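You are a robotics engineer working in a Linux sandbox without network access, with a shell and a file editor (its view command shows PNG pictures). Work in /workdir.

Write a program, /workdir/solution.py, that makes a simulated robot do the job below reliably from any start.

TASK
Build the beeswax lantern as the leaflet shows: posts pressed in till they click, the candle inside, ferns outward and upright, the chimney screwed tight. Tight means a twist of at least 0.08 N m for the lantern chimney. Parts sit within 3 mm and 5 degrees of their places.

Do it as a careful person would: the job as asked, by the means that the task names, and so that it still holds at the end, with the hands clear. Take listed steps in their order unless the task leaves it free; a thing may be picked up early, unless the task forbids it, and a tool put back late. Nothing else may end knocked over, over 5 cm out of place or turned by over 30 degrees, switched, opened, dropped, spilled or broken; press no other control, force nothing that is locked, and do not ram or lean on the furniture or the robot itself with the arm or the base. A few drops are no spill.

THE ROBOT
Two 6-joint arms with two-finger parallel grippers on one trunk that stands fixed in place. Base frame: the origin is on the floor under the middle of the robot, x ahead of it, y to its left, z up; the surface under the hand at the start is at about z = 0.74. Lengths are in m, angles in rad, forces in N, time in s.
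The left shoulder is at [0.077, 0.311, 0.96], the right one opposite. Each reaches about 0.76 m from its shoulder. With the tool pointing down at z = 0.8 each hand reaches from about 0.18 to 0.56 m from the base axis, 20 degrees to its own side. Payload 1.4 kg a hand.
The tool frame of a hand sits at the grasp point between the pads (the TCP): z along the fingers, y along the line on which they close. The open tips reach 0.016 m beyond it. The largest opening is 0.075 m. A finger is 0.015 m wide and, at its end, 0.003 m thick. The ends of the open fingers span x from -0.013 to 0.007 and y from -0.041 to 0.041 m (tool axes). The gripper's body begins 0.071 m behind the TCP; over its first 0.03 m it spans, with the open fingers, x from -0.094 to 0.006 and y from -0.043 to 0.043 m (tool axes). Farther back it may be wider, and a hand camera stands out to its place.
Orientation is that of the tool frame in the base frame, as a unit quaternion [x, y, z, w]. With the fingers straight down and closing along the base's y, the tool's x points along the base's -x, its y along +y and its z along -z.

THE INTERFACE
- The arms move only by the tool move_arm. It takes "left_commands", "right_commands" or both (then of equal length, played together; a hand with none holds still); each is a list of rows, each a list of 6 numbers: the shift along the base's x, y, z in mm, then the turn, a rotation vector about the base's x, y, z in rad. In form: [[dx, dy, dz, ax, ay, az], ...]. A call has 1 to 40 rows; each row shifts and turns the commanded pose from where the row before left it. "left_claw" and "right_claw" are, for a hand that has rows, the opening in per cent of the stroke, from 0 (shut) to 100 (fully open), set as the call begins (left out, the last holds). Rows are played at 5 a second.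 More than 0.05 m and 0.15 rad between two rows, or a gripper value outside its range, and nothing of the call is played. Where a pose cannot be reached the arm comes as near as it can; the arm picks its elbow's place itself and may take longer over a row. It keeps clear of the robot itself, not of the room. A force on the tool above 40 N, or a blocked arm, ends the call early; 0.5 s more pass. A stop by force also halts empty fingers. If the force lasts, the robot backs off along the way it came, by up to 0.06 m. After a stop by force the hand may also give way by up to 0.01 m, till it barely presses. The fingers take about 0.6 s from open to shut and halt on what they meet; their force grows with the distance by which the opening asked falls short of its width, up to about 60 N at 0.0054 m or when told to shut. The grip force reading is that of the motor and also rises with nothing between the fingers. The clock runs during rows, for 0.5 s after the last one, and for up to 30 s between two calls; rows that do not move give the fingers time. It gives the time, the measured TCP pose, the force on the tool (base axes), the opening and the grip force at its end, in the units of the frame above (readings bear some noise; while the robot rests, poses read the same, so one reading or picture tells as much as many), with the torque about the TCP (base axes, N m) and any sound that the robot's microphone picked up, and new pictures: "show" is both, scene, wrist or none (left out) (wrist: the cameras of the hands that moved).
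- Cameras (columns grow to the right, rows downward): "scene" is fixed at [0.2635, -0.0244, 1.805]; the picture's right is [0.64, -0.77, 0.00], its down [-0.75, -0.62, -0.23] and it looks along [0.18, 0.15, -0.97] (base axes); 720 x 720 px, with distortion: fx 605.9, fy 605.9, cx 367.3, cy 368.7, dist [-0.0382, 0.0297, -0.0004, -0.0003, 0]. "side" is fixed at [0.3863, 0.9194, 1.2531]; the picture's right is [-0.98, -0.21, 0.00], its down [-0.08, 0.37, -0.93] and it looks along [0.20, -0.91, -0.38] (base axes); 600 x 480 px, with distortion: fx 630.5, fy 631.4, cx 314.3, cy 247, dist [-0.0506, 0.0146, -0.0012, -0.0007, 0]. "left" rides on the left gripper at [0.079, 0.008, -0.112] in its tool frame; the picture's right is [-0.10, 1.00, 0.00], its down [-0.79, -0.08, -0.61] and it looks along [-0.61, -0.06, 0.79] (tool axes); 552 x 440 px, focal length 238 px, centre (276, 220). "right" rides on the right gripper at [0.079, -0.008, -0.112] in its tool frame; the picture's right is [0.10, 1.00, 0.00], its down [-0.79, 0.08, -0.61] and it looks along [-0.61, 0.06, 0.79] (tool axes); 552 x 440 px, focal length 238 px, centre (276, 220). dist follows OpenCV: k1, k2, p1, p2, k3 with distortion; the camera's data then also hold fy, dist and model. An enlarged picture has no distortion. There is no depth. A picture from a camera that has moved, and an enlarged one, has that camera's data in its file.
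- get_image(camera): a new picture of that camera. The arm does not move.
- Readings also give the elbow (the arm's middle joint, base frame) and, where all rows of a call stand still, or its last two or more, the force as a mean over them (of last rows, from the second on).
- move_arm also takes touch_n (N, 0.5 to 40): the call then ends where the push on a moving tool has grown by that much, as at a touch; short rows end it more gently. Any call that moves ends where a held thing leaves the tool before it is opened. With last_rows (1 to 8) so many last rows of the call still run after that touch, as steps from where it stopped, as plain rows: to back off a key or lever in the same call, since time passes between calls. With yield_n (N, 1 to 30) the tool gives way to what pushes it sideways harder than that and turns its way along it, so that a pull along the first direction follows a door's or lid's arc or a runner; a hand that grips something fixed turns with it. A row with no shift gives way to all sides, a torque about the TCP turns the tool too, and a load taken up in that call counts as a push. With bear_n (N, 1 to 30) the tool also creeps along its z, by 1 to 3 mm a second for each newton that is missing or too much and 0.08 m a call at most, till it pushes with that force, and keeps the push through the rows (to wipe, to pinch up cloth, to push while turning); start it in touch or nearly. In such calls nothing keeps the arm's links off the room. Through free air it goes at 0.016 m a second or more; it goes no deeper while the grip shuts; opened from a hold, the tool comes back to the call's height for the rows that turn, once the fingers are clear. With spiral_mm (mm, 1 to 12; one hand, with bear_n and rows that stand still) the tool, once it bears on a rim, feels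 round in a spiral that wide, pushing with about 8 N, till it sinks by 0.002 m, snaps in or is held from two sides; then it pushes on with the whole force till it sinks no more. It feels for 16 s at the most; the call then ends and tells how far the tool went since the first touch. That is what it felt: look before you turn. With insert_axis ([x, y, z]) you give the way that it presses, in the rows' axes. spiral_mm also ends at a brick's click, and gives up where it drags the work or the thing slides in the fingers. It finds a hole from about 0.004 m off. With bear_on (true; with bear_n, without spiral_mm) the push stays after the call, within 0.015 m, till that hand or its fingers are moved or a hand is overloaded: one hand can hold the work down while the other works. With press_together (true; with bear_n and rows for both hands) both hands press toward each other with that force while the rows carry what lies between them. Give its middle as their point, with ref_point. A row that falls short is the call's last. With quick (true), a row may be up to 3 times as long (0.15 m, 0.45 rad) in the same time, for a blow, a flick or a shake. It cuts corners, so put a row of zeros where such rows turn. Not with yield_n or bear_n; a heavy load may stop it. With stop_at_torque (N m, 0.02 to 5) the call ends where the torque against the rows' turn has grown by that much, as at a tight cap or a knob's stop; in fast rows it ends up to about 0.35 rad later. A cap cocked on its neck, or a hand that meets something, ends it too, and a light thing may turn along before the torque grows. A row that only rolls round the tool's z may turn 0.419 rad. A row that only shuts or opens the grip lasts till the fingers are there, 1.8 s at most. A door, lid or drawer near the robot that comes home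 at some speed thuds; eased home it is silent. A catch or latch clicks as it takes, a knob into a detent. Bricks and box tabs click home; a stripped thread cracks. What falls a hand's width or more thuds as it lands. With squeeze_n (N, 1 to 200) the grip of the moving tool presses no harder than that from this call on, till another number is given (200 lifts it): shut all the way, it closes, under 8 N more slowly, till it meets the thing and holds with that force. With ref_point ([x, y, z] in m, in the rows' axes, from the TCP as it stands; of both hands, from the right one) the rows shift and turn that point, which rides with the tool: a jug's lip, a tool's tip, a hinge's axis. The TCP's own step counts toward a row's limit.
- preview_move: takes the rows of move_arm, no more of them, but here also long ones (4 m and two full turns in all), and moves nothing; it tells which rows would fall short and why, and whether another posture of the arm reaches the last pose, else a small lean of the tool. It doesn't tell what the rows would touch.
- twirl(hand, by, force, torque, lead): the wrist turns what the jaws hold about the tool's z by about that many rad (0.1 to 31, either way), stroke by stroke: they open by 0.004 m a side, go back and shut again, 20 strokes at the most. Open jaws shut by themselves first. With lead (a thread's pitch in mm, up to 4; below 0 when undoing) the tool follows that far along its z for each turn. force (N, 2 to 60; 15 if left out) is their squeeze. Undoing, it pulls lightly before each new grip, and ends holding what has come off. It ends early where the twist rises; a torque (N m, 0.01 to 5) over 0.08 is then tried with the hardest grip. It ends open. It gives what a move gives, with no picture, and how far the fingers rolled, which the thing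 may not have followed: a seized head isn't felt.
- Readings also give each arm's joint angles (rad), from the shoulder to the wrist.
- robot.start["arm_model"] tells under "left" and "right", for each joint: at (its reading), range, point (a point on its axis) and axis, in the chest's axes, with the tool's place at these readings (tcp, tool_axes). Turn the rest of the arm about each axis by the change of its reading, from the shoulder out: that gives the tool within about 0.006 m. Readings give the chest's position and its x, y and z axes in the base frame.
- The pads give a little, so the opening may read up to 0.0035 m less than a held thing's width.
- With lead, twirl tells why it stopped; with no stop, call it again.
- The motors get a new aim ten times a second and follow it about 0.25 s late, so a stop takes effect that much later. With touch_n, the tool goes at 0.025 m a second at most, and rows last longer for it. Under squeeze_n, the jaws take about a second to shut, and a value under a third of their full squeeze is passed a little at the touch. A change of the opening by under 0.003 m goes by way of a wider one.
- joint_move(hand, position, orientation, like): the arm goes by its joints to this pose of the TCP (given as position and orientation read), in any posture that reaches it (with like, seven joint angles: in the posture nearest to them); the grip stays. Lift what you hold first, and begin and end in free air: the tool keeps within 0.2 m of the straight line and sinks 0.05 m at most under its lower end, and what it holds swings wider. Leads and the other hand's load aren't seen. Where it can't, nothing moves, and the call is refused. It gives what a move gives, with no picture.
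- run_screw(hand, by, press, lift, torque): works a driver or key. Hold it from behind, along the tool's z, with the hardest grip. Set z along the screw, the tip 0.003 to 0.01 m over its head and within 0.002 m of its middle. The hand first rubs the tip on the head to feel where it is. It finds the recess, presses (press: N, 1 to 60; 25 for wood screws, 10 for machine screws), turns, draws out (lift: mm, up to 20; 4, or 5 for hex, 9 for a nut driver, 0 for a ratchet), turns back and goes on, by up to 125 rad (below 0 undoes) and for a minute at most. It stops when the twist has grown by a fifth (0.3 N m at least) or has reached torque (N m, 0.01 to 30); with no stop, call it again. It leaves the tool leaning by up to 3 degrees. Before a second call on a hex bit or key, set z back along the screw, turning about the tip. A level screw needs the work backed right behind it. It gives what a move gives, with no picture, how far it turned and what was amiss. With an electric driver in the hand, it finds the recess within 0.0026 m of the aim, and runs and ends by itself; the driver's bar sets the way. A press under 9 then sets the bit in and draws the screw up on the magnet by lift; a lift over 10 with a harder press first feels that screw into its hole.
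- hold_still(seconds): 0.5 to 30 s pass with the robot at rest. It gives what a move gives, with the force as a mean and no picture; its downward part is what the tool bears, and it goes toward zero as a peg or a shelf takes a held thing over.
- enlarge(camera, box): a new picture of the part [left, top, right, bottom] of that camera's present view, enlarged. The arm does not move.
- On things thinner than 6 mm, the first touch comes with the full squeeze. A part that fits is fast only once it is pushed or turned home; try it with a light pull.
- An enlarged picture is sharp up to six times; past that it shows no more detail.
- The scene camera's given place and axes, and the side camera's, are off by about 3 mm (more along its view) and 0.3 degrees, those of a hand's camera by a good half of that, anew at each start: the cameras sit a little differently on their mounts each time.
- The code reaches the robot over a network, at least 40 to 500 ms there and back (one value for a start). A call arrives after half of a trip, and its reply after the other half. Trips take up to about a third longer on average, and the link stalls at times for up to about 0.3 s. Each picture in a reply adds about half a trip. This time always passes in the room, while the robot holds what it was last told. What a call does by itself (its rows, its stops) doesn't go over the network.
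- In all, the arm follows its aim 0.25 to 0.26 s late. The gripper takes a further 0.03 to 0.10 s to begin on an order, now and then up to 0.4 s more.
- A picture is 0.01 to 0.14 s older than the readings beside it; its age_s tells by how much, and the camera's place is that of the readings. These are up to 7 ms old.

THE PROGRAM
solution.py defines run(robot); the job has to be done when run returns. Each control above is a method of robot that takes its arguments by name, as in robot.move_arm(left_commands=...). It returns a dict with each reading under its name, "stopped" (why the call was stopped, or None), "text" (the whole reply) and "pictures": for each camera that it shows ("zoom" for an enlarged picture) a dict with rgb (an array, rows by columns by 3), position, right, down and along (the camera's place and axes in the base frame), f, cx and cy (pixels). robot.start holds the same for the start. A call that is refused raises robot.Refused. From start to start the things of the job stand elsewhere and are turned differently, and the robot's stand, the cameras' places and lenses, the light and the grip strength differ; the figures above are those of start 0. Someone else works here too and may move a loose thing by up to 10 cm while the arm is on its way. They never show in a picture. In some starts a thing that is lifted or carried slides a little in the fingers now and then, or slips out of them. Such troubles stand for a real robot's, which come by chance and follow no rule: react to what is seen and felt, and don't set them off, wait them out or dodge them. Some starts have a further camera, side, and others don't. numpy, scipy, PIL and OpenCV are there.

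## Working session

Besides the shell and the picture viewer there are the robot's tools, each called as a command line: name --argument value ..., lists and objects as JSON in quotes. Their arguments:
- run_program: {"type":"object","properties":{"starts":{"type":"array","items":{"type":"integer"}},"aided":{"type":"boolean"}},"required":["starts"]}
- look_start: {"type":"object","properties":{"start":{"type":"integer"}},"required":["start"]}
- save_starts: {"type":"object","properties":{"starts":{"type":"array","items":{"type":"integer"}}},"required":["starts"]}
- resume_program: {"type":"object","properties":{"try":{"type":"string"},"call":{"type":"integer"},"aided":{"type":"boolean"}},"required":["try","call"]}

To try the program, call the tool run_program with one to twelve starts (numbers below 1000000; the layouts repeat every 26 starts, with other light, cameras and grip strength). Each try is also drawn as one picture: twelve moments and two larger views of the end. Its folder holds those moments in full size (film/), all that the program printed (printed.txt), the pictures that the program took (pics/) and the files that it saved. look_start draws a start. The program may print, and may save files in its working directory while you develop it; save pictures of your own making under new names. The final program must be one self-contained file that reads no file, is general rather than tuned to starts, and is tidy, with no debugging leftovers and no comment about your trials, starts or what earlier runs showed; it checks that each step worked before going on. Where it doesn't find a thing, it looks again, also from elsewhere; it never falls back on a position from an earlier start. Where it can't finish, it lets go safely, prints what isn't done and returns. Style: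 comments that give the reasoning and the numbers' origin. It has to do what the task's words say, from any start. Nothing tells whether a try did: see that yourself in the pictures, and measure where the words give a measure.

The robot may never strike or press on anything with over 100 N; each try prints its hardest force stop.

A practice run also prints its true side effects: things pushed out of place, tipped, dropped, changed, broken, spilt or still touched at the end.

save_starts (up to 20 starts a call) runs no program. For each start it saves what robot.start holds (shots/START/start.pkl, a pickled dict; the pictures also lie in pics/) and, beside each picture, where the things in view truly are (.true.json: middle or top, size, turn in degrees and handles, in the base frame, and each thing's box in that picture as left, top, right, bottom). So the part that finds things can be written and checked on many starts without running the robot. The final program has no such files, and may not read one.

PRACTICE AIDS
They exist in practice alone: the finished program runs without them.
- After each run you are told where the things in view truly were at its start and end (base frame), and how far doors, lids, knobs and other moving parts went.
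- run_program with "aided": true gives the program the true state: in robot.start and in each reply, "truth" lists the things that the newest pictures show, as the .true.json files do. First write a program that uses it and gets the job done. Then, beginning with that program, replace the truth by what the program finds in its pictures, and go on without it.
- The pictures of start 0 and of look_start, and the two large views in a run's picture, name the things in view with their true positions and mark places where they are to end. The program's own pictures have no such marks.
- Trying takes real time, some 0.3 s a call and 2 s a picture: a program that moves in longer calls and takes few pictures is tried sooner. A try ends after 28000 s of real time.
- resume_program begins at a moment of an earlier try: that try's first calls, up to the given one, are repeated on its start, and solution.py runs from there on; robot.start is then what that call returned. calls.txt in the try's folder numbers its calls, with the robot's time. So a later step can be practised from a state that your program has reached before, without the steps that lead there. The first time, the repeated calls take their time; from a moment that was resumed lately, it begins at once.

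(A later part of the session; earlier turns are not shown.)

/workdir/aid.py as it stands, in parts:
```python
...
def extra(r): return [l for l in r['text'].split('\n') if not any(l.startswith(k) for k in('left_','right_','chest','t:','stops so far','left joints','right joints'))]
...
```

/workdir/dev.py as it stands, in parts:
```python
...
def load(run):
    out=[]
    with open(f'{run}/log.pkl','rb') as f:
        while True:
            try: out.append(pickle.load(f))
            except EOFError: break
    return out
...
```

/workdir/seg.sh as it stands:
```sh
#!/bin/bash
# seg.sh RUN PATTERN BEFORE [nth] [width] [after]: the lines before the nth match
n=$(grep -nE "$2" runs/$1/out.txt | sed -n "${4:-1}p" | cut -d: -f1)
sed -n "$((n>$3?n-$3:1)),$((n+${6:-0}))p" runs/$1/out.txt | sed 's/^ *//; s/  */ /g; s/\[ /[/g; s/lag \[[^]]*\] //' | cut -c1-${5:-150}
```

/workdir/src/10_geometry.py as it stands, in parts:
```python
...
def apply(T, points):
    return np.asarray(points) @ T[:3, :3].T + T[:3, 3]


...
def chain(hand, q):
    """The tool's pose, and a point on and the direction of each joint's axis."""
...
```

run_program --starts '[208,209,212,214,218,219,221,224,227,228,230,233]'

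```text
start 208: the program ran to its end; ended at 1437 s after 821 calls; force stops 0; side effects: none; picture: runs/034_start208/film.png
truly, at the start (base frame, m): lantern base middle [0.443, -0.037, 0.753], turned 44.0 degrees; votive candle middle [0.748, -0.224, 0.765], turned -90.0 degrees; beeswax pane middle [0.412, -0.276, 0.8], turned -88.0 degrees; beeswax pane middle [0.452, -0.274, 0.8], turned -88.0 degrees; beeswax pane middle [0.492, -0.273, 0.8], turned -88.0 degrees; beeswax pane middle [0.532, -0.272, 0.8], turned -88.0 degrees; lantern roof middle [0.587, 0.19, 0.746], turned 162.0 degrees; lantern post middle [0.457, 0.25, 0.814], turned -90.0 degrees; lantern post middle [0.457, 0.202, 0.814], turned -90.0 degrees; lantern post middle [0.457, 0.154, 0.814], turned -90.0 degrees; lantern post middle [0.456, 0.106, 0.814], turned -90.0 degrees; lantern chimney middle [0.589, -0.1, 0.762], turned -167.0 degrees; pane holder middle [0.472, -0.274, 0.753], turned -88.0 degrees; post holder middle [0.457, 0.178, 0.75], turned -90.0 degrees; roof rest middle [0.603, 0.355, 0.746], turned -90.0 degrees
truly, at the end (base frame, m): lantern base middle [0.309, -0.051, 0.753], turned 1.0 degrees; votive candle middle [0.309, -0.05, 0.785], turned -62.0 degrees; beeswax pane middle [0.257, -0.052, 0.82], turned -90.0 degrees; beeswax pane middle [0.309, -0.103, 0.82], turned 1.0 degrees; beeswax pane middle [0.361, -0.051, 0.82], turned 91.0 degrees; beeswax pane middle [0.308, 0.001, 0.82], turned -179.0 degrees; lantern roof middle [0.309, -0.051, 0.883], turned 90.0 degrees; lantern post middle [0.361, -0.102, 0.82], turned -180.0 degrees; lantern post middle [0.257, -0.103, 0.82], turned 180.0 degrees; lantern post middle [0.361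, 0.002, 0.82], turned -90.0 degrees; lantern post middle [0.257, 0.001, 0.82], turned -180.0 degrees; lantern chimney middle [0.309, -0.051, 0.904], turned -158.0 degrees; pane holder middle [0.472, -0.274, 0.753], turned -88.0 degrees; post holder middle [0.454, 0.179, 0.75], turned -90.0 degrees
ALL DONE 819

start 209: the program ran to its end; ended at 1286 s after 658 calls; force stops 0; side effects: none; picture: runs/034_start209/film.png
truly, at the start (base frame, m): lantern base middle [0.563, 0.1, 0.753], turned 158.0 degrees; votive candle middle [0.594, -0.047, 0.765], turned -65.0 degrees; beeswax pane middle [0.4, -0.25, 0.8], turned -74.0 degrees; beeswax pane middle [0.438, -0.239, 0.8], turned -74.0 degrees; beeswax pane middle [0.476, -0.228, 0.8], turned -74.0 degrees; beeswax pane middle [0.515, -0.216, 0.8], turned -74.0 degrees; lantern roof middle [0.734, 0.375, 0.746], turned 162.0 degrees; lantern post middle [0.409, 0.43, 0.814], turned -78.0 degrees; lantern post middle [0.419, 0.383, 0.814], turned -78.0 degrees; lantern post middle [0.429, 0.336, 0.814], turned -78.0 degrees; lantern post middle [0.439, 0.289, 0.814], turned -78.0 degrees; lantern chimney middle [0.361, 0.114, 0.762], turned -94.0 degrees; post holder middle [0.424, 0.36, 0.75], turned -78.0 degrees; pane holder middle [0.457, -0.233, 0.753], turned -74.0 degrees; roof rest middle [0.603, 0.405, 0.746], turned -90.0 degrees
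truly, at the end (base frame, m): lantern base middle [0.315, -0.036, 0.753], turned -178.0 degrees; votive candle middle [0.314, -0.036, 0.785], turned -48.0 degrees; beeswax pane middle [0.316, -0.088, 0.82], turned 2.0 degrees; beeswax pane middle [0.366, -0.034, 0.82], turned 92.0 degrees; beeswax pane middle [0.262, -0.038, 0.82], turned -88.0 degrees; beeswax pane middle [0.312, 0.017, 0.82], turned -178.0 degrees; lantern roof middle [0.315, -0.036, 0.883], turned 92.0 degrees; lantern post middle [0.369, -0.086, 0.82], turned -179.0 degrees; lantern post middle [0.265, -0.09, 0.82], turned -178.0 degrees; lantern post middle [0.365, 0.018, 0.82], turned -179.0 degrees; lantern post middle [0.261, 0.014, 0.82], turned -178.0 degrees; lantern chimney middle [0.315, -0.036, 0.904], turned -123.0 degrees; post holder middle [0.422, 0.359, 0.75], turned -78.0 degrees; pane holder middle [0.457, -0.233, 0.753], turned -74.0 degrees
ALL DONE 656

start 212: the program ran to its end; ended at 1667 s after 910 calls; force stops 0; side effects: none; picture: runs/034_start212/film.png
truly, at the start (base frame, m): lantern base middle [0.593, -0.006, 0.753], turned 84.0 degrees; votive candle middle [0.283, -0.236, 0.765], turned -72.0 degrees; beeswax pane middle [0.5, -0.3, 0.8], turned -63.0 degrees; beeswax pane middle [0.535, -0.282, 0.8], turned -63.0 degrees; beeswax pane middle [0.571, -0.263, 0.8], turned -63.0 degrees; beeswax pane middle [0.606, -0.245, 0.8], turned -63.0 degrees; lantern roof middle [0.611, 0.278, 0.755], turned -96.0 degrees; lantern post middle [0.418, 0.416, 0.814], turned -95.0 degrees; lantern post middle [0.414, 0.368, 0.814], turned -95.0 degrees; lantern post middle [0.409, 0.32, 0.814], turned -95.0 degrees; lantern post middle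 [0.405, 0.273, 0.814], turned -95.0 degrees; lantern chimney middle [0.468, 0.144, 0.762], turned 146.0 degrees; post holder middle [0.411, 0.344, 0.75], turned -95.0 degrees; pane holder middle [0.553, -0.272, 0.753], turned -63.0 degrees; roof rest middle [0.553, 0.355, 0.746], turned -90.0 degrees
truly, at the end (base frame, m): lantern base middle [0.317, -0.052, 0.753], turned 90.0 degrees; votive candle middle [0.317, -0.053, 0.785], turned -86.0 degrees; beeswax pane middle [0.369, -0.052, 0.82], turned 91.0 degrees; beeswax pane middle [0.317, -0.104, 0.82], turned 1.0 degrees; beeswax pane middle [0.265, -0.053, 0.82], turned -89.0 degrees; beeswax pane middle [0.317, -0.001, 0.82], turned -180.0 degrees; lantern roof middle [0.317, -0.052, 0.883], turned 180.0 degrees; lantern post middle [0.37, -0.104, 0.82], turned -180.0 degrees; lantern post middle [0.266, -0.105, 0.82], turned 180.0 degrees; lantern post middle [0.369, 0.0, 0.82], turned -179.0 degrees; lantern post middle [0.265, -0.001, 0.82], turned -180.0 degrees; lantern chimney middle [0.317, -0.052, 0.904], turned 115.0 degrees; post holder middle [0.41, 0.342, 0.75], turned -95.0 degrees; roof rest middle [0.553, 0.355, 0.746], turned -90.0 degrees; pane holder middle [0.558, -0.275, 0.753], turned -61.0 degrees
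ALL DONE 908

start 214: the program ran to its end; ended at 1757 s after 786 calls; force stops 0; side effects: none; picture: runs/034_start214/film.png
truly, at the start (base frame, m): lantern base middle [0.455, -0.004, 0.753], turned 76.0 degrees; votive candle middle [0.484, -0.188, 0.765], turned 7.0 degrees; beeswax pane middle [0.417, -0.401, 0.8], turned -79.0 degrees; beeswax pane middle [0.456, -0.393, 0.8], turned -79.0 degrees; beeswax pane middle [0.496, -0.386, 0.8], turned -79.0 degrees; beeswax pane middle [0.535, -0.378, 0.8], turned -79.0 degrees; lantern roof middle [0.75, 0.218, 0.746], turned -156.0 degrees; lantern post middle [0.449, 0.261, 0.814], turned -69.0 degrees; lantern post middle [0.466, 0.216, 0.814], turned -69.0 degrees; lantern post middle [0.483, 0.171, 0.814], turned -69.0 degrees; lantern post middle [0.5, 0.126, 0.814], turned -69.0 degrees; lantern chimney middle [0.591, -0.146, 0.762], turned -62.0 degrees; pane holder middle [0.476, -0.389, 0.753], turned -79.0 degrees; post holder middle [0.475, 0.194, 0.75], turned -69.0 degrees
truly, at the end (base frame, m): lantern base middle [0.319, -0.034, 0.753], turned 89.0 degrees; votive candle middle [0.319, -0.034, 0.785], turned 31.0 degrees; beeswax pane middle [0.372, -0.035, 0.82], turned 89.0 degrees; beeswax pane middle [0.318, -0.085, 0.82], turned -1.0 degrees; beeswax pane middle [0.267, -0.033, 0.82], turned -91.0 degrees; beeswax pane middle [0.32, 0.018, 0.82], turned 179.0 degrees; lantern roof middle [0.319, -0.034, 0.883], turned 89.0 degrees; lantern post middle [0.371, -0.087, 0.82], turned 179.0 degrees; lantern post middle [0.267, -0.085, 0.82], turned 179.0 degrees; lantern post middle [0.372, 0.017, 0.82], turned -91.0 degrees; lantern post middle [0.268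, 0.019, 0.82], turned -91.0 degrees; lantern chimney middle [0.319, -0.034, 0.904], turned -23.0 degrees; pane holder middle [0.476, -0.389, 0.753], turned -79.0 degrees; post holder middle [0.473, 0.194, 0.75], turned -69.0 degrees
ALL DONE 784

start 218: the program ran to its end; ended at 1524 s after 875 calls; force stops 0; side effects: none; picture: runs/034_start218/film.png
truly, at the start (base frame, m): lantern base middle [0.395, 0.083, 0.753], turned 50.0 degrees; votive candle middle [0.591, 0.03, 0.765], turned 141.0 degrees; beeswax pane middle [0.467, -0.21, 0.8], turned -62.0 degrees; beeswax pane middle [0.502, -0.191, 0.8], turned -62.0 degrees; beeswax pane middle [0.537, -0.172, 0.8], turned -62.0 degrees; beeswax pane middle [0.572, -0.153, 0.8], turned -62.0 degrees; lantern roof middle [0.639, 0.399, 0.758], turned 120.0 degrees; lantern post middle [0.408, 0.423, 0.814], turned -88.0 degrees; lantern post middle [0.409, 0.375, 0.814], turned -88.0 degrees; lantern post middle [0.411, 0.327, 0.814], turned -88.0 degrees; lantern post middle [0.412, 0.279, 0.814], turned -88.0 degrees; lantern chimney middle [0.217, 0.14, 0.762], turned -51.0 degrees; post holder middle [0.41, 0.351, 0.75], turned -88.0 degrees; pane holder middle [0.519, -0.181, 0.753], turned -62.0 degrees; roof rest middle [0.624, 0.366, 0.746], turned -106.0 degrees
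truly, at the end (base frame, m): lantern base middle [0.315, -0.04, 0.753], turned 90.0 degrees; votive candle middle [0.315, -0.041, 0.785], turned 127.0 degrees; beeswax pane middle [0.263, -0.041, 0.82], turned -90.0 degrees; beeswax pane middle [0.315, -0.092, 0.82], turned 0.0 degrees; beeswax pane middle [0.367, -0.04, 0.82], turned 90.0 degrees; beeswax pane middle [0.315, 0.012, 0.82], turned -180.0 degrees; lantern roof middle [0.315, -0.04, 0.883], turned 0.0 degrees; lantern post middle [0.367, -0.092, 0.82], turned -180.0 degrees; lantern post middle [0.263, -0.093, 0.82], turned 180.0 degrees; lantern post middle [0.366, 0.012, 0.82], turned -90.0 degrees; lantern post middle [0.262, 0.011, 0.82], turned 180.0 degrees; lantern chimney middle [0.217, 0.14, 0.762], turned -51.0 degrees; post holder middle [0.408, 0.351, 0.75], turned -89.0 degrees
GAVE UP mount_chimney the fingers do not get round the chimney

start 219: the program ran to its end; ended at 1615 s after 821 calls; force stops 0; side effects: none; picture: runs/034_start219/film.png
truly, at the start (base frame, m): lantern base middle [0.387, 0.074, 0.753], turned 91.0 degrees; votive candle middle [0.714, -0.254, 0.765], turned -55.0 degrees; beeswax pane middle [0.492, -0.221, 0.8], turned -60.0 degrees; beeswax pane middle [0.527, -0.201, 0.8], turned -60.0 degrees; beeswax pane middle [0.562, -0.181, 0.8], turned -60.0 degrees; beeswax pane middle [0.596, -0.161, 0.8], turned -60.0 degrees; lantern roof middle [0.665, 0.131, 0.746], turned 67.0 degrees; lantern post middle [0.455, 0.337, 0.814], turned -121.0 degrees; lantern post middle [0.43, 0.296, 0.814], turned -121.0 degrees; lantern post middle [0.406, 0.255, 0.814], turned -121.0 degrees; lantern post middle [0.381, 0.214, 0.814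], turned -121.0 degrees; lantern chimney middle [0.55, 0.449, 0.762], turned -40.0 degrees; post holder middle [0.418, 0.275, 0.75], turned -121.0 degrees; pane holder middle [0.544, -0.191, 0.753], turned -60.0 degrees
truly, at the end (base frame, m): lantern base middle [0.326, -0.047, 0.753], turned 90.0 degrees; votive candle middle [0.325, -0.047, 0.785], turned -21.0 degrees; beeswax pane middle [0.273, -0.047, 0.82], turned -90.0 degrees; beeswax pane middle [0.325, -0.099, 0.82], turned 0.0 degrees; beeswax pane middle [0.378, -0.047, 0.82], turned 89.0 degrees; beeswax pane middle [0.325, 0.005, 0.82], turned 180.0 degrees; lantern roof middle [0.326, -0.047, 0.883], turned -1.0 degrees; lantern post middle [0.377, -0.099, 0.82], turned 179.0 degrees; lantern post middle [0.273, -0.098, 0.82], turned 179.0 degrees; lantern post middle [0.378, 0.005, 0.82], turned -90.0 degrees; lantern post middle [0.274, 0.006, 0.82], turned 180.0 degrees; lantern chimney middle [0.326, -0.047, 0.904], turned -120.0 degrees; post holder middle [0.418, 0.278, 0.75], turned -121.0 degrees
ALL DONE 819

start 221: the program ran to its end; ended at 1854 s after 947 calls; force stops 0; side effects: none; picture: runs/034_start221/film.png
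truly, at the start (base frame, m): lantern base middle [0.438, 0.041, 0.753], turned 79.0 degrees; votive candle middle [0.746, 0.026, 0.765], turned -29.0 degrees; beeswax pane middle [0.477, -0.161, 0.8], turned -79.0 degrees; beeswax pane middle [0.516, -0.154, 0.8], turned -79.0 degrees; beeswax pane middle [0.555, -0.146, 0.8], turned -79.0 degrees; beeswax pane middle [0.595, -0.138, 0.8], turned -79.0 degrees; lantern roof middle [0.662, 0.259, 0.754], turned 145.0 degrees; lantern post middle [0.511, 0.32, 0.814], turned -84.0 degrees; lantern post middle [0.516, 0.272, 0.814], turned -84.0 degrees; lantern post middle [0.521, 0.225, 0.814], turned -84.0 degrees; lantern post middle [0.526, 0.177, 0.814], turned -84.0 degrees; lantern chimney middle [0.368, 0.205, 0.762], turned -177.0 degrees; post holder middle [0.518, 0.249, 0.75], turned -84.0 degrees; pane holder middle [0.536, -0.15, 0.753], turned -79.0 degrees
truly, at the end (base frame, m): lantern base middle [0.33, -0.058, 0.753], turned 86.0 degrees; votive candle middle [0.33, -0.057, 0.785], turned -57.0 degrees; beeswax pane middle [0.327, -0.109, 0.82], turned -4.0 degrees; beeswax pane middle [0.278, -0.054, 0.82], turned -94.0 degrees; beeswax pane middle [0.382, -0.061, 0.82], turned 86.0 degrees; beeswax pane middle [0.334, -0.006, 0.82], turned 176.0 degrees; lantern roof middle [0.33, -0.058, 0.883], turned 86.0 degrees; lantern post middle [0.378, -0.113, 0.82], turned 175.0 degrees; lantern post middle [0.275, -0.106, 0.82], turned 176.0 degrees; lantern post middle [0.386, -0.009, 0.82], turned -94.0 degrees; lantern post middle [0.282, -0.002, 0.82], turned 176.0 degrees; lantern chimney middle [0.33, -0.058, 0.904], turned 135.0 degrees; post holder middle [0.517, 0.248, 0.75], turned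 -84.0 degrees
ALL DONE 944

start 224: the program ran to its end; ended at 1426 s after 779 calls; force stops 0; side effects: none; picture: runs/034_start224/film.png
truly, at the start (base frame, m): lantern base middle [0.489, -0.068, 0.753], turned 147.0 degrees; votive candle middle [0.337, -0.199, 0.765], turned -50.0 degrees; beeswax pane middle [0.465, -0.384, 0.8], turned -101.0 degrees; beeswax pane middle [0.505, -0.392, 0.8], turned -101.0 degrees; beeswax pane middle [0.544, -0.4, 0.8], turned -101.0 degrees; beeswax pane middle [0.583, -0.408, 0.8], turned -101.0 degrees; lantern roof middle [0.683, 0.213, 0.755], turned -94.0 degrees; lantern post middle [0.492, 0.247, 0.814], turned -88.0 degrees; lantern post middle [0.493, 0.199, 0.814], turned -88.0 degrees; lantern post middle [0.495, 0.151, 0.814], turned -88.0 degrees; lantern post middle [0.497, 0.103, 0.814], turned -88.0 degrees; lantern chimney middle [0.652, 0.085, 0.762], turned 23.0 degrees; pane holder middle [0.524, -0.396, 0.753], turned -101.0 degrees; post holder middle [0.494, 0.175, 0.75], turned -88.0 degrees
truly, at the end (base frame, m): lantern base middle [0.323, -0.04, 0.753], turned 177.0 degrees; votive candle middle [0.323, -0.04, 0.785], turned -29.0 degrees; beeswax pane middle [0.271, -0.038, 0.82], turned -93.0 degrees; beeswax pane middle [0.375, -0.043, 0.82], turned 87.0 degrees; beeswax pane middle [0.32, -0.092, 0.82], turned -3.0 degrees; beeswax pane middle [0.326, 0.012, 0.82], turned 177.0 degrees; lantern roof middle [0.323, -0.04, 0.883], turned 176.0 degrees; lantern post middle [0.373, -0.095, 0.82], turned 177.0 degrees; lantern post middle [0.269, -0.089, 0.82], turned 176.0 degrees; lantern post middle [0.378, 0.009, 0.82], turned -93.0 degrees;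 lantern post middle [0.274, 0.015, 0.82], turned 177.0 degrees; lantern chimney middle [0.323, -0.04, 0.904], turned -20.0 degrees; pane holder middle [0.525, -0.395, 0.753], turned -100.0 degrees
ALL DONE 777

start 227: the program ran to its end; ended at 403 s after 110 calls; force stops 0; side effects: none; picture: runs/034_start227/film.png
truly, at the start (base frame, m): lantern base middle [0.486, -0.087, 0.753], turned 45.0 degrees; votive candle middle [0.67, -0.052, 0.765], turned -4.0 degrees; beeswax pane middle [0.492, -0.338, 0.8], turned -71.0 degrees; beeswax pane middle [0.529, -0.325, 0.8], turned -71.0 degrees; beeswax pane middle [0.567, -0.313, 0.8], turned -71.0 degrees; beeswax pane middle [0.605, -0.3, 0.8], turned -71.0 degrees; lantern roof middle [0.572, 0.133, 0.746], turned 97.0 degrees; lantern post middle [0.393, 0.289, 0.814], turned -123.0 degrees; lantern post middle [0.367, 0.249, 0.814], turned -123.0 degrees; lantern post middle [0.34, 0.209, 0.814], turned -123.0 degrees; lantern post middle [0.314, 0.169, 0.814], turned -123.0 degrees; lantern chimney middle [0.695, 0.089, 0.762], turned 97.0 degrees; post holder middle [0.354, 0.229, 0.75], turned -123.0 degrees; pane holder middle [0.548, -0.319, 0.753], turned -71.0 degrees; roof rest middle [0.603, 0.305, 0.746], turned -90.0 degrees
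truly, at the end (base frame, m): lantern base middle [0.317, -0.055, 0.753], turned 2.0 degrees; votive candle middle [0.67, -0.052, 0.765], turned -4.0 degrees; beeswax pane middle [0.492, -0.338, 0.8], turned -71.0 degrees; beeswax pane middle [0.529, -0.325, 0.8], turned -71.0 degrees; beeswax pane middle [0.567, -0.313, 0.8], turned -71.0 degrees; beeswax pane middle [0.605, -0.3, 0.8], turned -71.0 degrees; lantern roof middle [0.572, 0.133, 0.746], turned 97.0 degrees; lantern post middle [0.512, 0.01, 0.749], turned -122.0 degrees; lantern post middle [0.366, 0.249, 0.814], turned -123.0 degrees; lantern post middle [0.34, 0.209, 0.814], turned -123.0 degrees; lantern post middle [0.314, 0.169, 0.814], turned -123.0 degrees; lantern chimney middle [0.695, 0.089, 0.762], turned 97.0 degrees; post holder middle [0.353, 0.229, 0.75], turned -123.0 degrees; pane holder middle [0.548, -0.319, 0.753], turned -71.0 degrees
GAVE UP mount_post the right hand was stopped on its way

start 228: the program ran to its end; ended at 1319 s after 627 calls; force stops 0; side effects: none; picture: runs/034_start228/film.png
truly, at the start (base frame, m): lantern base middle [0.605, 0.09, 0.753], turned -75.0 degrees; votive candle middle [0.478, -0.046, 0.765], turned 82.0 degrees; beeswax pane middle [0.436, -0.229, 0.8], turned -71.0 degrees; beeswax pane middle [0.474, -0.216, 0.8], turned -71.0 degrees; beeswax pane middle [0.512, -0.204, 0.8], turned -71.0 degrees; beeswax pane middle [0.549, -0.191, 0.8], turned -71.0 degrees; lantern roof middle [0.673, 0.324, 0.754], turned 0.0 degrees; lantern post middle [0.475, 0.381, 0.814], turned -81.0 degrees; lantern post middle [0.482, 0.334, 0.814], turned -81.0 degrees; lantern post middle [0.49, 0.287, 0.814], turned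 -81.0 degrees; lantern post middle [0.498, 0.239, 0.814], turned -81.0 degrees; lantern chimney middle [0.754, 0.063, 0.762], turned 41.0 degrees; pane holder middle [0.493, -0.21, 0.753], turned -71.0 degrees; post holder middle [0.486, 0.31, 0.75], turned -81.0 degrees
truly, at the end (base frame, m): lantern base middle [0.375, -0.07, 0.753], turned -98.0 degrees; votive candle middle [0.375, -0.069, 0.785], turned 91.0 degrees; beeswax pane middle [0.323, -0.063, 0.82], turned -98.0 degrees; beeswax pane middle [0.382, -0.018, 0.82], turned 172.0 degrees; beeswax pane middle [0.368, -0.121, 0.82], turned -8.0 degrees; beeswax pane middle [0.426, -0.077, 0.82], turned 82.0 degrees; lantern roof middle [0.459, 0.096, 0.746], turned -30.0 degrees; lantern post middle [0.42, -0.128, 0.82], turned -98.0 degrees; lantern post middle [0.433, -0.025, 0.82], turned -98.0 degrees; lantern post middle [0.316, -0.114, 0.82], turned 172.0 degrees; lantern post middle [0.33, -0.011, 0.82], turned -98.0 degrees; lantern chimney middle [0.754, 0.063, 0.762], turned 41.0 degrees; post holder middle [0.483, 0.31, 0.75], turned -80.0 degrees; pane holder middle [0.486, -0.213, 0.753], turned -71.0 degrees
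GAVE UP mount_roof the roof has moved in the fingers

start 230: the program ran to its end; ended at 1601 s after 849 calls; force stops 0; side effects: none; picture: runs/034_start230/film.png
truly, at the start (base frame, m): lantern base middle [0.446, -0.015, 0.753], turned 170.0 degrees; votive candle middle [0.488, -0.175, 0.765], turned 2.0 degrees; beeswax pane middle [0.449, -0.375, 0.8], turned -58.0 degrees; beeswax pane middle [0.482, -0.354, 0.8], turned -58.0 degrees; beeswax pane middle [0.516, -0.333, 0.8], turned -58.0 degrees; beeswax pane middle [0.55, -0.311, 0.8], turned -58.0 degrees; lantern roof middle [0.65, 0.352, 0.754], turned 104.0 degrees; lantern post middle [0.435, 0.263, 0.814], turned -71.0 degrees; lantern post middle [0.45, 0.218, 0.814], turned -71.0 degrees; lantern post middle [0.466, 0.172, 0.814], turned -71.0 degrees; lantern post middle [0.482, 0.127, 0.814], turned -71.0 degrees; lantern chimney middle [0.643, 0.088, 0.762], turned -6.0 degrees; pane holder middle [0.499, -0.343, 0.753], turned -58.0 degrees; post holder middle [0.458, 0.195, 0.75], turned -71.0 degrees
truly, at the end (base frame, m): lantern base middle [0.321, -0.061, 0.753], turned 177.0 degrees; votive candle middle [0.321, -0.061, 0.785], turned 23.0 degrees; beeswax pane middle [0.373, -0.063, 0.82], turned 87.0 degrees; beeswax pane middle [0.318, -0.112, 0.82], turned -3.0 degrees; beeswax pane middle [0.269, -0.058, 0.82], turned -93.0 degrees; beeswax pane middle [0.323, -0.008, 0.82], turned 177.0 degrees; lantern roof middle [0.321, -0.061, 0.883], turned -3.0 degrees; lantern post middle [0.371, -0.115, 0.82], turned 177.0 degrees; lantern post middle [0.267, -0.11, 0.82], turned 176.0 degrees; lantern post middle [0.376, -0.011, 0.82], turned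 -93.0 degrees; lantern post middle [0.272, -0.006, 0.82], turned 177.0 degrees; lantern chimney middle [0.321, -0.061, 0.904], turned -50.0 degrees; pane holder middle [0.5, -0.341, 0.753], turned -58.0 degrees; post holder middle [0.457, 0.195, 0.75], turned -70.0 degrees
ALL DONE 847

start 233: the program ran to its end; ended at 1507 s after 728 calls; force stops 0; side effects: none; picture: runs/034_start233/film.png
truly, at the start (base frame, m): lantern base middle [0.514, -0.017, 0.753], turned 4.0 degrees; votive candle middle [0.394, -0.241, 0.765], turned -97.0 degrees; beeswax pane middle [0.5, -0.22, 0.8], turned -126.0 degrees; beeswax pane middle [0.532, -0.243, 0.8], turned -126.0 degrees; beeswax pane middle [0.565, -0.267, 0.8], turned -126.0 degrees; beeswax pane middle [0.597, -0.291, 0.8], turned -126.0 degrees; lantern roof middle [0.762, 0.193, 0.746], turned 47.0 degrees; lantern post middle [0.43, 0.303, 0.814], turned -96.0 degrees; lantern post middle [0.425, 0.255, 0.814], turned -96.0 degrees; lantern post middle [0.42, 0.207, 0.814], turned -96.0 degrees; lantern post middle [0.415, 0.159, 0.814], turned -96.0 degrees; lantern chimney middle [0.242, 0.138, 0.762], turned 57.0 degrees; post holder middle [0.422, 0.231, 0.75], turned -96.0 degrees; roof rest middle [0.553, 0.255, 0.746], turned -90.0 degrees; pane holder middle [0.548, -0.255, 0.753], turned -126.0 degrees
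truly, at the end (base frame, m): lantern base middle [0.317, -0.039, 0.753], turned 0.0 degrees; votive candle middle [0.318, -0.039, 0.785], turned -62.0 degrees; beeswax pane middle [0.317, 0.013, 0.82], turned -180.0 degrees; beeswax pane middle [0.265, -0.04, 0.82], turned -90.0 degrees; beeswax pane middle [0.317, -0.091, 0.82], turned 0.0 degrees; beeswax pane middle [0.37, -0.04, 0.82], turned 90.0 degrees; lantern roof middle [0.317, -0.039, 0.883], turned 0.0 degrees; lantern post middle [0.265, 0.013, 0.82], turned 179.0 degrees; lantern post middle [0.37, -0.091, 0.82], turned 179.0 degrees; lantern post middle [0.266, -0.091, 0.82], turned 180.0 degrees; lantern post middle [0.369, 0.013, 0.82], turned -90.0 degrees; lantern chimney middle [0.317, -0.039, 0.904], turned 6.0 degrees; post holder middle [0.42, 0.231, 0.75], turned -96.0 degrees; pane holder middle [0.551, -0.252, 0.753], turned -126.0 degrees
ALL DONE 726
```

```bash
cd /workdir; for r in runs/034_*; do echo "== $r"; grep -E "TROUBLE" $r/out.txt | sed 's/^ *//' | uniq | cut -c1-100; done
```

```text
== runs/034_start208
== runs/034_start209
== runs/034_start212
!! TROUBLE the base slipped out of the fingers
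!! TROUBLE the pane is not in its place
!! TROUBLE the pane can't be brought to its place
== runs/034_start214
== runs/034_start218
!! TROUBLE the right hand was stopped on its way
!! TROUBLE the fingers do not get round the chimney
== runs/034_start219
== runs/034_start221
!! TROUBLE the right hand was stopped on its way
!! TROUBLE the chimney is not tight
== runs/034_start224
== runs/034_start227
!! TROUBLE the base slipped out of the fingers
!! TROUBLE the right hand was stopped on its way
== runs/034_start228
!! TROUBLE the pane can't be brought to its place
!! TROUBLE the roof has moved in the fingers
== runs/034_start230
== runs/034_start233
!! TROUBLE the post is not where it was
```

```bash
cd /workdir; ./seg.sh 034_start227 "stopped on its way" 45 1 260 30 | grep -v "^fit" | cut -c1-330
```

```text
#37 r [484.1 -114.6 774.8] F [3. 2.2 -0.3] w 0.0602 0.1 
> pinch(right,base,grip(tilt -0)) #37
#38 r claw 0.000 [483. -114.4 773.7] F [1.5 1. 1.1] w 0.0482 56.3 
#39 r [429.6 -108.4 774.3] F [10.5 -1.4 3.4] w 0.0481 55.6 
#40 r [373.2 -101.3 775.3] F [10.5 -1.3 3.4] w 0.0481 55.2 
#41 r [316.4 -90.8 776.4] F [10.4 -2. 5.4] w 0.0482 55.4 
#42 r [305.8 -92.4 776.1] F [10.2 0.2 3.6] w 0.0482 55.2 
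> let_go(right,grip(tilt -0)) #42
#43 r [310.3 -92.2 776.9] F [-0.3 -1.3 0.1] w 0.0481 55.3 
#44 r claw 0.056 [309.3 -92.9 777. ] F [0.9 -0.2 0.4] w 0.0551 0.0 
#45 r [308.5 -93.4 795.5] F [0.2 0.6 -1.5] w 0.0551 0.1 
> withdraw(right) #45
#46 r [307.9 -93.8 814.1] F [0.7 0.1 -1.1] w 0.0551 0.1 
> look(right,base) #46
#49 l [251.1 460.7 1022.1] F [-0.2 1.1 -0.4] w 0.0748 0.0 
CHECKPOINT 2 49 03:32:45
> attempt(.) #49
> mount_post() #49
> bring_base() #49
> mount(post,.,0.012,(0.0006,0.0006,0.0015,0.012,0.012,0.02),(4,7,10,14,18)) #49
> fetch(post,.,.,0.04) #49
> take(left,post,grip(tilt 22)) #49
> reach_for(left,post,grip(tilt 22)) #49
> travel(right,[252 -461 1020]) #49
#50 r [253.2 -460.4 1019.4] F [0.1 -0.5 -1.1] w 0.0551 0.2 
> travel(left,[380 299 938]) #50
#51 l claw 0.032 [380.3 298.9 934.6] F [1. 0.5 1.4] w 0.0319 0.0 
> look(left,post) #51
#54 l [388.2 294.4 896.8] F [2.4 -0.9 0.8] w 0.0319 0.0 
> look(left,post) #54
steer True 5 [-0.1 -0.4 -0. -0.1 7. -1.9]
#62 l [392.5 293.5 855.4] F [0.9 0.9 1.2] w 0.0319 0.1 
> pinch(left,post,grip(tilt 22)) #62
#63 l claw 0.000 [392.3 293.5 855. ] F [-0.3 -0.6 1.3] w 0.0173 56.0 
#64 l [392.2 293.5 879.7] F [0.9 -0.8 -1. ] w 0.0173 56.1 
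= (left,.)
> insert(left,.,0.012,(0.0006,0.0006,0.0015,0.012,0.012,0.02),0.028) #64
> travel(left,[366 -98 900]) #64
#65 l [363.8 -98.8 899.3] F [-1. 1.2 -0.3] w 0.0173 55.8 
> vantage(right,[365 -98 766],.,.,.,0.75) #65
> travel(right,[210 -39 930]) #65
#68 r claw 0.075 [209.6 -3.8 1105.6] F [-1.5 0.4 2.1] w 0.0746 0.0 ['right hand out of reach, approached as far as the arm can: row 21 (row 21: the arm would meet the other arm; short by 0.007 m and 0.017 rad)', 'the left forearm leant on something, up to 6 N'
!! TROUBLE the right hand was stopped on its way
!! TROUBLE the right hand was stopped on its way
!! TROUBLE the right hand was stopped on its way
!! TROUBLE the right hand was stopped on its way
!! TROUBLE the right hand was stopped on its way
> withdraw(left) #68
#69 l [365. -98.9 907.7] F [-2.1 2.2 -0.6] w 0.0173 55.7 
> withdraw(right) #69
> survey() #69
> travel(left,[252 461 1020]) #69
#70 l [252.5 459.2 1018.4] F [2. 0.6 1.7] w 0.0173 55.3 
> travel(right,[252 -461 1020]) #70
#71 r [254.2 -462.9 1021.6] F [-0.5 0.9 0.3] w 0.0746 0.0 
MATCH base 0.94 [313 -51 740] -88
MATCH roof 0.72 [564 139 749] -83
MATCH candle 0.83 [666 -47 740] -90
MATCH chimney 0.72 [691 94 740] -90
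MATCH pane holder 0.9 [545 -314 740] -71
MATCH post holder 0.8 [349 233 740] -123
MATCH roof rest 0.93 [596 309 740] -90
> mount_post() #72
> bring_base() #72
> mount(post,.,0.012,(0.0006,0.0006,0.0015,0.012,0.012,0.02),(4,7,10,14,18)) #72
> fetch(post,.,.,0.04) #72
= (left,.)
> insert(left,.,0.012,(0.0006,0.0006,0.0015,0.012,0.012,0.02),0.028) #72
> travel(left,[366 -98 900]) #72
#73 l [366.1 -100.7 897.2] F [-5.4 5.4 -1.9] w 0.0173 56.5 
> vantage(right,[365 -98 766],.,.,.,0.75) #73
> travel(right,[210 -39 930]) #73
#76 r claw 0.075 [210.7 -3.4 1108. ] F [-0.7 -1.8 -1.8] w 0.0745 0.1 ['right hand out of reach, approached as far as the arm can: row 40 (row 40: the arm would meet the other arm; short by 0.013 m and 0.035 rad)', 'the left forearm leant on something, up to 4 
```

View /workdir/runs/034_start227/film.png

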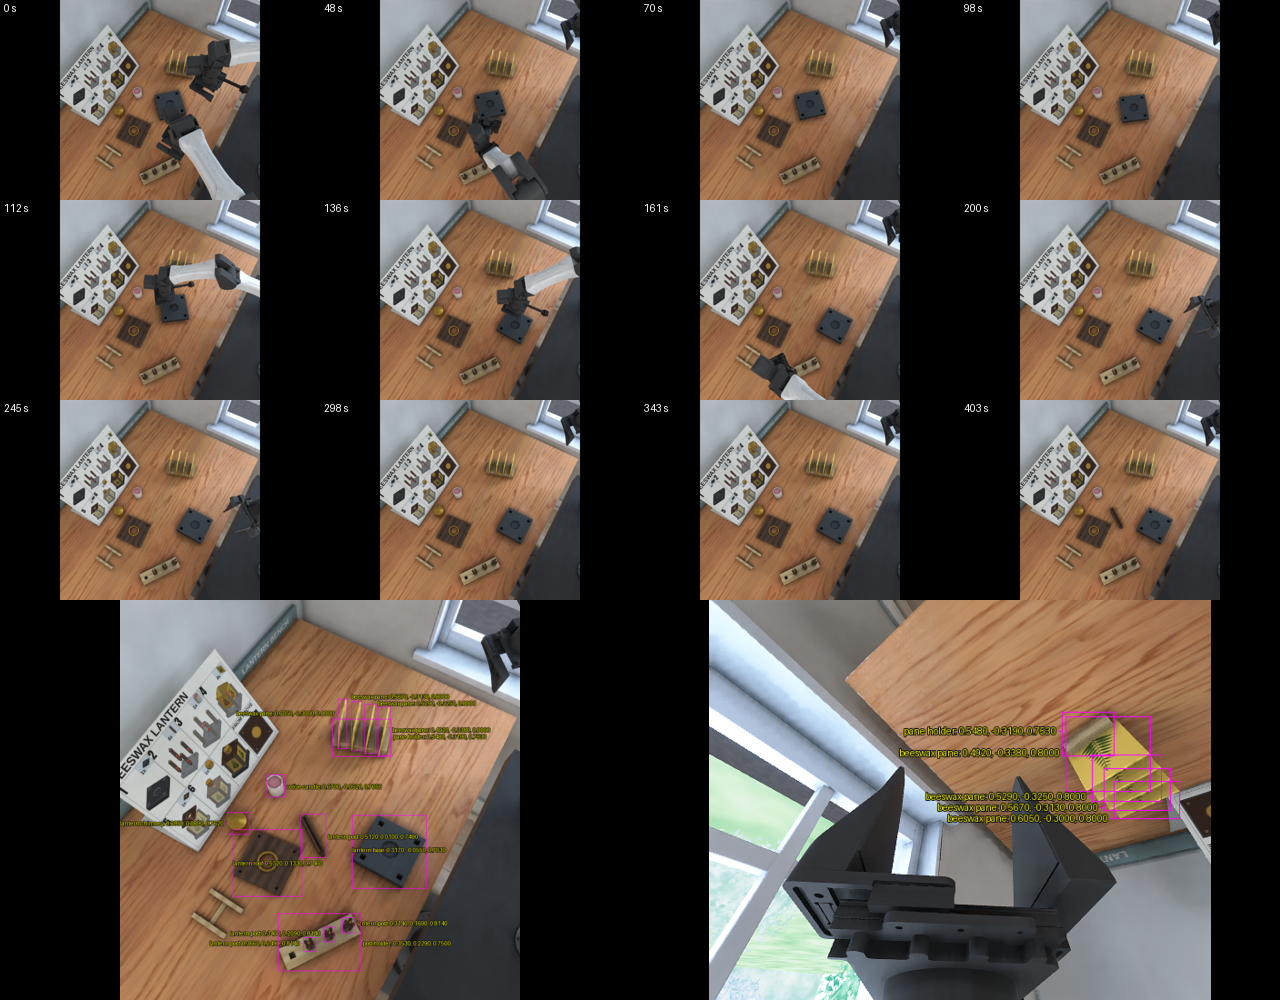

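```bash
cd /workdir; grep -hE "would meet|leant|touch" runs/034_*/out.txt runs/030_*/out.txt | sed 's/^ *//; s/lag.*w 0/ w 0/' | cut -c1-420 | head -24; ./seg.sh 034_start218 "stopped on its way" 4 1 420 0;  ./seg.sh 034_start221 "stopped on its way" 4 1 420 0
```

```text
#54 l  [268.1 -39.  778.4]  w 0.0483 53.1 ["left hand out of reach, approached as far as the arm can: row 11 (row 11: the arm would meet the robot's body; short by 0.005 m and 0.0 rad)"]
#50 l  [270.1 -49.3 776.9]  w 0.0484 47.7 ["left hand out of reach, approached as far as the arm can: row 14 (row 14: the arm would meet the robot's body; short by 0.004 m and 0.0 rad)"]
#33 r  [276.8 -34.1 780. ]  w 0.0482 42.4 ["right hand out of reach, approached as far as the arm can: row 2 (row 2: the arm would meet the robot's body; short by 0.005 m and 0.017 rad)"]
#189 r claw 0.075 [ 252.6 -156.  1049.6]  w 0.075 0.0 ['right hand out of reach, approached as far as the arm can: row 26 (row 26: the arm would meet the other arm; short by 0.008 m and 0.035 rad)']
#190 l  [259.3  10.  901.9]  w 0.0174 59.0 ['left hand out of reach, approached as far as the arm can: row 1 (row 1: the arm would meet the other arm; short by 0.013 m and 0.035 rad)']
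#556 l  [212.9 144.  835.5]  w 0.0664 0.0 ["left hand out of reach, approached as far as the arm can: row 1 (row 1: the arm would meet the robot's body; short by 0.003 m and 0.0 rad)"]
#560 l  [213.2 144.3 835.5]  w 0.0664 0.1 ["left hand out of reach, approached as far as the arm can: row 1 (row 1: the arm would meet the robot's body; short by 0.03 m and 0.017 rad)"]
#562 l  [213.2 144.3 835.5]  w 0.0664 0.0 ["left hand out of reach, approached as far as the arm can: row 1 (row 1: the arm would meet the robot's body; short by 0.006 m and 0.017 rad)"]
#564 l  [213.5 143.9 835.4]  w 0.0664 0.0 ["left hand out of reach, approached as far as the arm can: row 1 (row 1: the arm would meet the robot's body; short by 0.008 m and 0.017 rad)"]
#566 l  [213.5 143.9 835.4]  w 0.0664 0.0 ["left hand out of reach, approached as far as the arm can: row 1 (row 1: the arm would meet the robot's body; short by 0.032 m and 0.017 rad)"]
#568 l  [213.5 143.9 835.4]  w 0.0664 0.0 ["left hand out of reach, approached as far as the arm can: row 1 (row 1: the arm would meet the robot's body; short by 0.007 m and 0.017 rad)"]
#570 l  [213.5 143.9 835.4]  w 0.0664 0.2 ["left hand out of reach, approached as far as the arm can: row 1 (row 1: the arm would meet the robot's body; short by 0.008 m and 0.017 rad)"]
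#572 l  [214.6 142.4 834.7]  w 0.0664 0.1 ["left hand out of reach, approached as far as the arm can: row 1 (row 1: the arm would meet the robot's body; short by 0.03 m and 0.017 rad)"]
#574 l  [215.1 142.3 834.4]  w 0.0664 0.1 ["left hand out of reach, approached as far as the arm can: row 1 (row 1: the arm would meet the robot's body; short by 0.003 m and 0.0 rad)"]
#576 l  [215.9 141.2 833.7]  w 0.0664 0.0 ["left hand out of reach, approached as far as the arm can: row 1 (row 1: the arm would meet the robot's body; short by 0.006 m and 0.017 rad)"]
#578 l  [217.3 139.5 832.3]  w 0.0664 0.1 ["left hand out of reach, approached as far as the arm can: row 1 (row 1: the arm would meet the robot's body; short by 0.028 m and 0.035 rad)"]
#580 l  [217.1 139.7 830. ]  w 0.0664 0.1 ["left hand out of reach, approached as far as the arm can: row 2 (row 2: the arm would meet the robot's body; short by 0.004 m and 0.0 rad)"]
#582 l  [217.  139.9 828.9]  w 0.0664 0.0 ["left hand out of reach, approached as far as the arm can: row 1 (row 1: the arm would meet the robot's body; short by 0.005 m and 0.017 rad)"]
#584 l  [217.1 139.7 828.9]  w 0.0664 0.1 ["left hand out of reach, approached as far as the arm can: row 1 (row 1: the arm would meet the robot's body; short by 0.027 m and 0.035 rad)"]
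#586 l  [217.2 139.6 828.4]  w 0.0664 0.1 ["left hand out of reach, approached as far as the arm can: row 1 (row 1: the arm would meet the robot's body; short by 0.005 m and 0.017 rad)"]
#588 l  [217.2 139.5 827.7]  w 0.0664 0.1 ["left hand out of reach, approached as far as the arm can: row 1 (row 1: the arm would meet the robot's body; short by 0.008 m and 0.017 rad)"]
#590 l  [217.9 138.6 827.6]  w 0.0664 0.1 ["left hand out of reach, approached as far as the arm can: row 1 (row 1: the arm would meet the robot's body; short by 0.023 m and 0.035 rad)"]
#592 l  [217.8 138.7 826.7]  w 0.0664 0.0 ["left hand out of reach, approached as far as the arm can: row 1 (row 1: the arm would meet the robot's body; short by 0.005 m and 0.017 rad)"]
#594 l  [217.8 138.8 826.5]  w 0.0664 0.0 ["left hand out of reach, approached as far as the arm can: row 1 (row 1: the arm would meet the robot's body; short by 0.008 m and 0.017 rad)"]
#187 l [259.6 9.4 902.7] F [-0.1 -1.1 0.7] w 0.0174 59.2 
> vantage(right,[260 10 766],.,.,.,0.75) #187
> travel(right,[159 -82 988]) #187
#189 r claw 0.075 [252.6 -156. 1049.6] F [1. -0.1 -0.7] w 0.075 0.0 ['right hand out of reach, approached as far as the arm can: row 26 (row 26: the arm would meet the other arm; short by 0.008 m and 0.035 rad)']
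!! TROUBLE the right hand was stopped on its way
#209 l [274.4 -3.8 902.5] F [0. 0. 1.] w 0.0174 55.1 
> vantage(right,[276 -4 767],.,.,.,0.75) #209
> travel(right,[169 -90 988]) #209
#210 r claw 0.075 [220.6 -128.2 1043.1] F [0.8 0.5 0.6] w 0.0752 0.1 ['right hand out of reach, approached as far as the arm can: row 30 (row 30: the arm would meet the other arm; short by 0.005 m and 0.017 rad)']
!! TROUBLE the right hand was stopped on its way
```

```bash
cd /workdir; cat > t32.py <<'E'
from aid import *
import dev,glob
def segs(name,q):
    T,P,_=chain(name,q)
    return {'up':(P[1],P[2]),'fore':(P[2],P[3]),'wr':(P[3],P[4]),'palm':(P[4],apply(T,(-0.044,0,-0.085))),'fing':(apply(T,(-0.044,0,-0.085)),T[:3,3]),'cam':(apply(T,(0,0,-0.13)),apply(T,(0.079,0,-0.112)))}
def sd(a,b):
    s=np.linspace(0,1,21); A=a[0]+np.outer(s,a[1]-a[0]); B=b[0]+np.outer(s,b[1]-b[0]); D=norm(A[:,None]-B,axis=2); i,j=np.unravel_index(D.argmin(),D.shape); return D.min(),s[i],s[j]
for run in sorted(glob.glob('runs/034_*'))+sorted(glob.glob('runs/030_*')):
    L=dev.load(run); least=(9,)
    for n,name,kw,r,_ in L:
        if 'left_joint angles' not in r: continue
        q={h:np.delete(r[h+'_joint angles'],2) for h in SIDE}
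        A,B=segs('left',q['left']),segs('right',q['right'])
        ds=sorted((sd(A[a],B[b]),a,b) for a in A for b in B)
        if 'other arm' in r['text'] or 'leant' in r['text']:
            print(run[-8:],n,' '.join('%s/%s %.0f(%.1f %.1f)'%(a,b,d[0]*1000,d[1],d[2]) for d,a,b in ds[:3]),[l[:110] for l in extra(r) if 'leant' in l])
        elif ds[0][0][0]<least[0]: least=(ds[0][0][0],n,ds[0][1:],ds[0][0][1:])
    print(run[-8:],'least ok',least)
E
python3 t32.py | cut -c1-260
```

```text
start208 least ok (np.float64(0.10058420895347332), 594, ('fing', 'fing'), (np.float64(1.0), np.float64(1.0)))
start209 least ok (np.float64(0.09662506341061507), 429, ('fing', 'fing'), (np.float64(1.0), np.float64(1.0)))
start212 least ok (np.float64(0.10812976511514026), 632, ('fing', 'fing'), (np.float64(1.0), np.float64(1.0)))
start214 least ok (np.float64(0.09527596106917595), 393, ('fing', 'wr'), (np.float64(1.0), np.float64(0.75)))
start218 188 palm/fing 147(0.9 1.0) fing/fing 147(0.0 1.0) wr/fing 159(1.0 0.6) []
start218 190 palm/fing 148(0.9 1.0) fing/fing 148(0.0 1.0) wr/fing 160(1.0 0.6) []
start218 least ok (np.float64(0.09353570880405461), 383, ('fing', 'fore'), (np.float64(1.0), np.float64(0.8500000000000001)))
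start219 least ok (np.float64(0.10488376960703487), 331, ('fing', 'fing'), (np.float64(1.0), np.float64(1.0)))
start221 210 palm/fing 115(0.8 1.0) fing/fing 116(0.0 1.0) wr/fing 127(1.0 0.7) []
start221 least ok (np.float64(0.10811898096505448), 387, ('fing', 'wr'), (np.float64(1.0), np.float64(0.6000000000000001)))
start224 least ok (np.float64(0.09755464235923826), 412, ('fing', 'fing'), (np.float64(1.0), np.float64(1.0)))
start227 67 fore/fing 88(0.4 1.0) up/fing 126(1.0 1.0) fore/palm 149(0.4 1.0) ['the left forearm leant on something, up to 6 N']
start227 68 fore/fing 88(0.4 1.0) up/fing 126(1.0 1.0) fore/palm 150(0.4 1.0) ['the left forearm leant on something, up to 5 N']
start227 75 fore/fing 86(0.4 1.0) up/fing 125(1.0 1.0) fore/palm 150(0.4 1.0) ['the left forearm leant on something, up to 4 N']
start227 83 fore/fing 86(0.4 1.0) up/fing 126(1.0 1.0) fore/palm 149(0.4 1.0) ['the left forearm leant on something, up to 5 N']
start227 84 fore/fing 86(0.4 1.0) up/fing 126(1.0 1.0) fore/palm 149(0.4 1.0) ['the left forearm leant on something, up to 5 N']
start227 92 fore/fing 86(0.4 1.0) up/fing 126(1.0 1.0) fore/palm 150(0.4 1.0) ['the left forearm leant on something, up to 5 N']
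start227 93 fore/fing 86(0.4 1.0) up/fing 126(1.0 1.0) fore/palm 151(0.4 1.0) ['the left forearm leant on something, up to 5 N']
start227 100 fore/fing 86(0.4 1.0) up/fing 126(1.0 1.0) fore/palm 150(0.4 1.0) ['the left forearm leant on something, up to 5 N']
start227 101 fore/fing 87(0.4 1.0) up/fing 126(1.0 1.0) fore/palm 150(0.4 1.0) ['the left forearm leant on something, up to 4 N']
start227 least ok (np.float64(0.0860942830593701), 85, ('fore', 'fing'), (np.float64(0.35000000000000003), np.float64(1.0)))
start228 least ok (np.float64(0.1071490807756298), 440, ('fing', 'palm'), (np.float64(1.0), np.float64(0.9)))
start230 least ok (np.float64(0.09862812347227046), 598, ('fing', 'fing'), (np.float64(1.0), np.float64(0.9)))
start233 least ok (np.float64(0.11009572072425752), 596, ('fing', 'fing'), (np.float64(1.0), np.float64(0.55)))
start160 least ok (np.float64(0.10366381784955232), 1030, ('palm', 'fing'), (np.float64(0.8), np.float64(1.0)))
start162 least ok (np.float64(0.10978699548134763), 596, ('fing', 'fing'), (np.float64(1.0), np.float64(0.65)))
start163 least ok (np.float64(0.10280555544153831), 324, ('fing', 'fing'), (np.float64(1.0), np.float64(0.5)))
start176 14 fore/fore 608(0.0 0.0) fore/up 608(0.0 1.0) up/fore 608(1.0 0.0) ['the right forearm leant on something, up to 22 N']
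start176 16 fore/fore 606(0.0 0.0) fore/up 606(0.0 1.0) up/fore 606(1.0 0.0) ['the right forearm leant on something, up to 16 N']
start176 18 fore/fore 604(0.0 0.0) fore/up 604(0.0 1.0) up/fore 604(1.0 0.0) ['the right forearm leant on something, up to 15 N']
start176 least ok (np.float64(0.10889307302860868), 149, ('cam', 'fing'), (np.float64(1.0), np.float64(0.75)))
```

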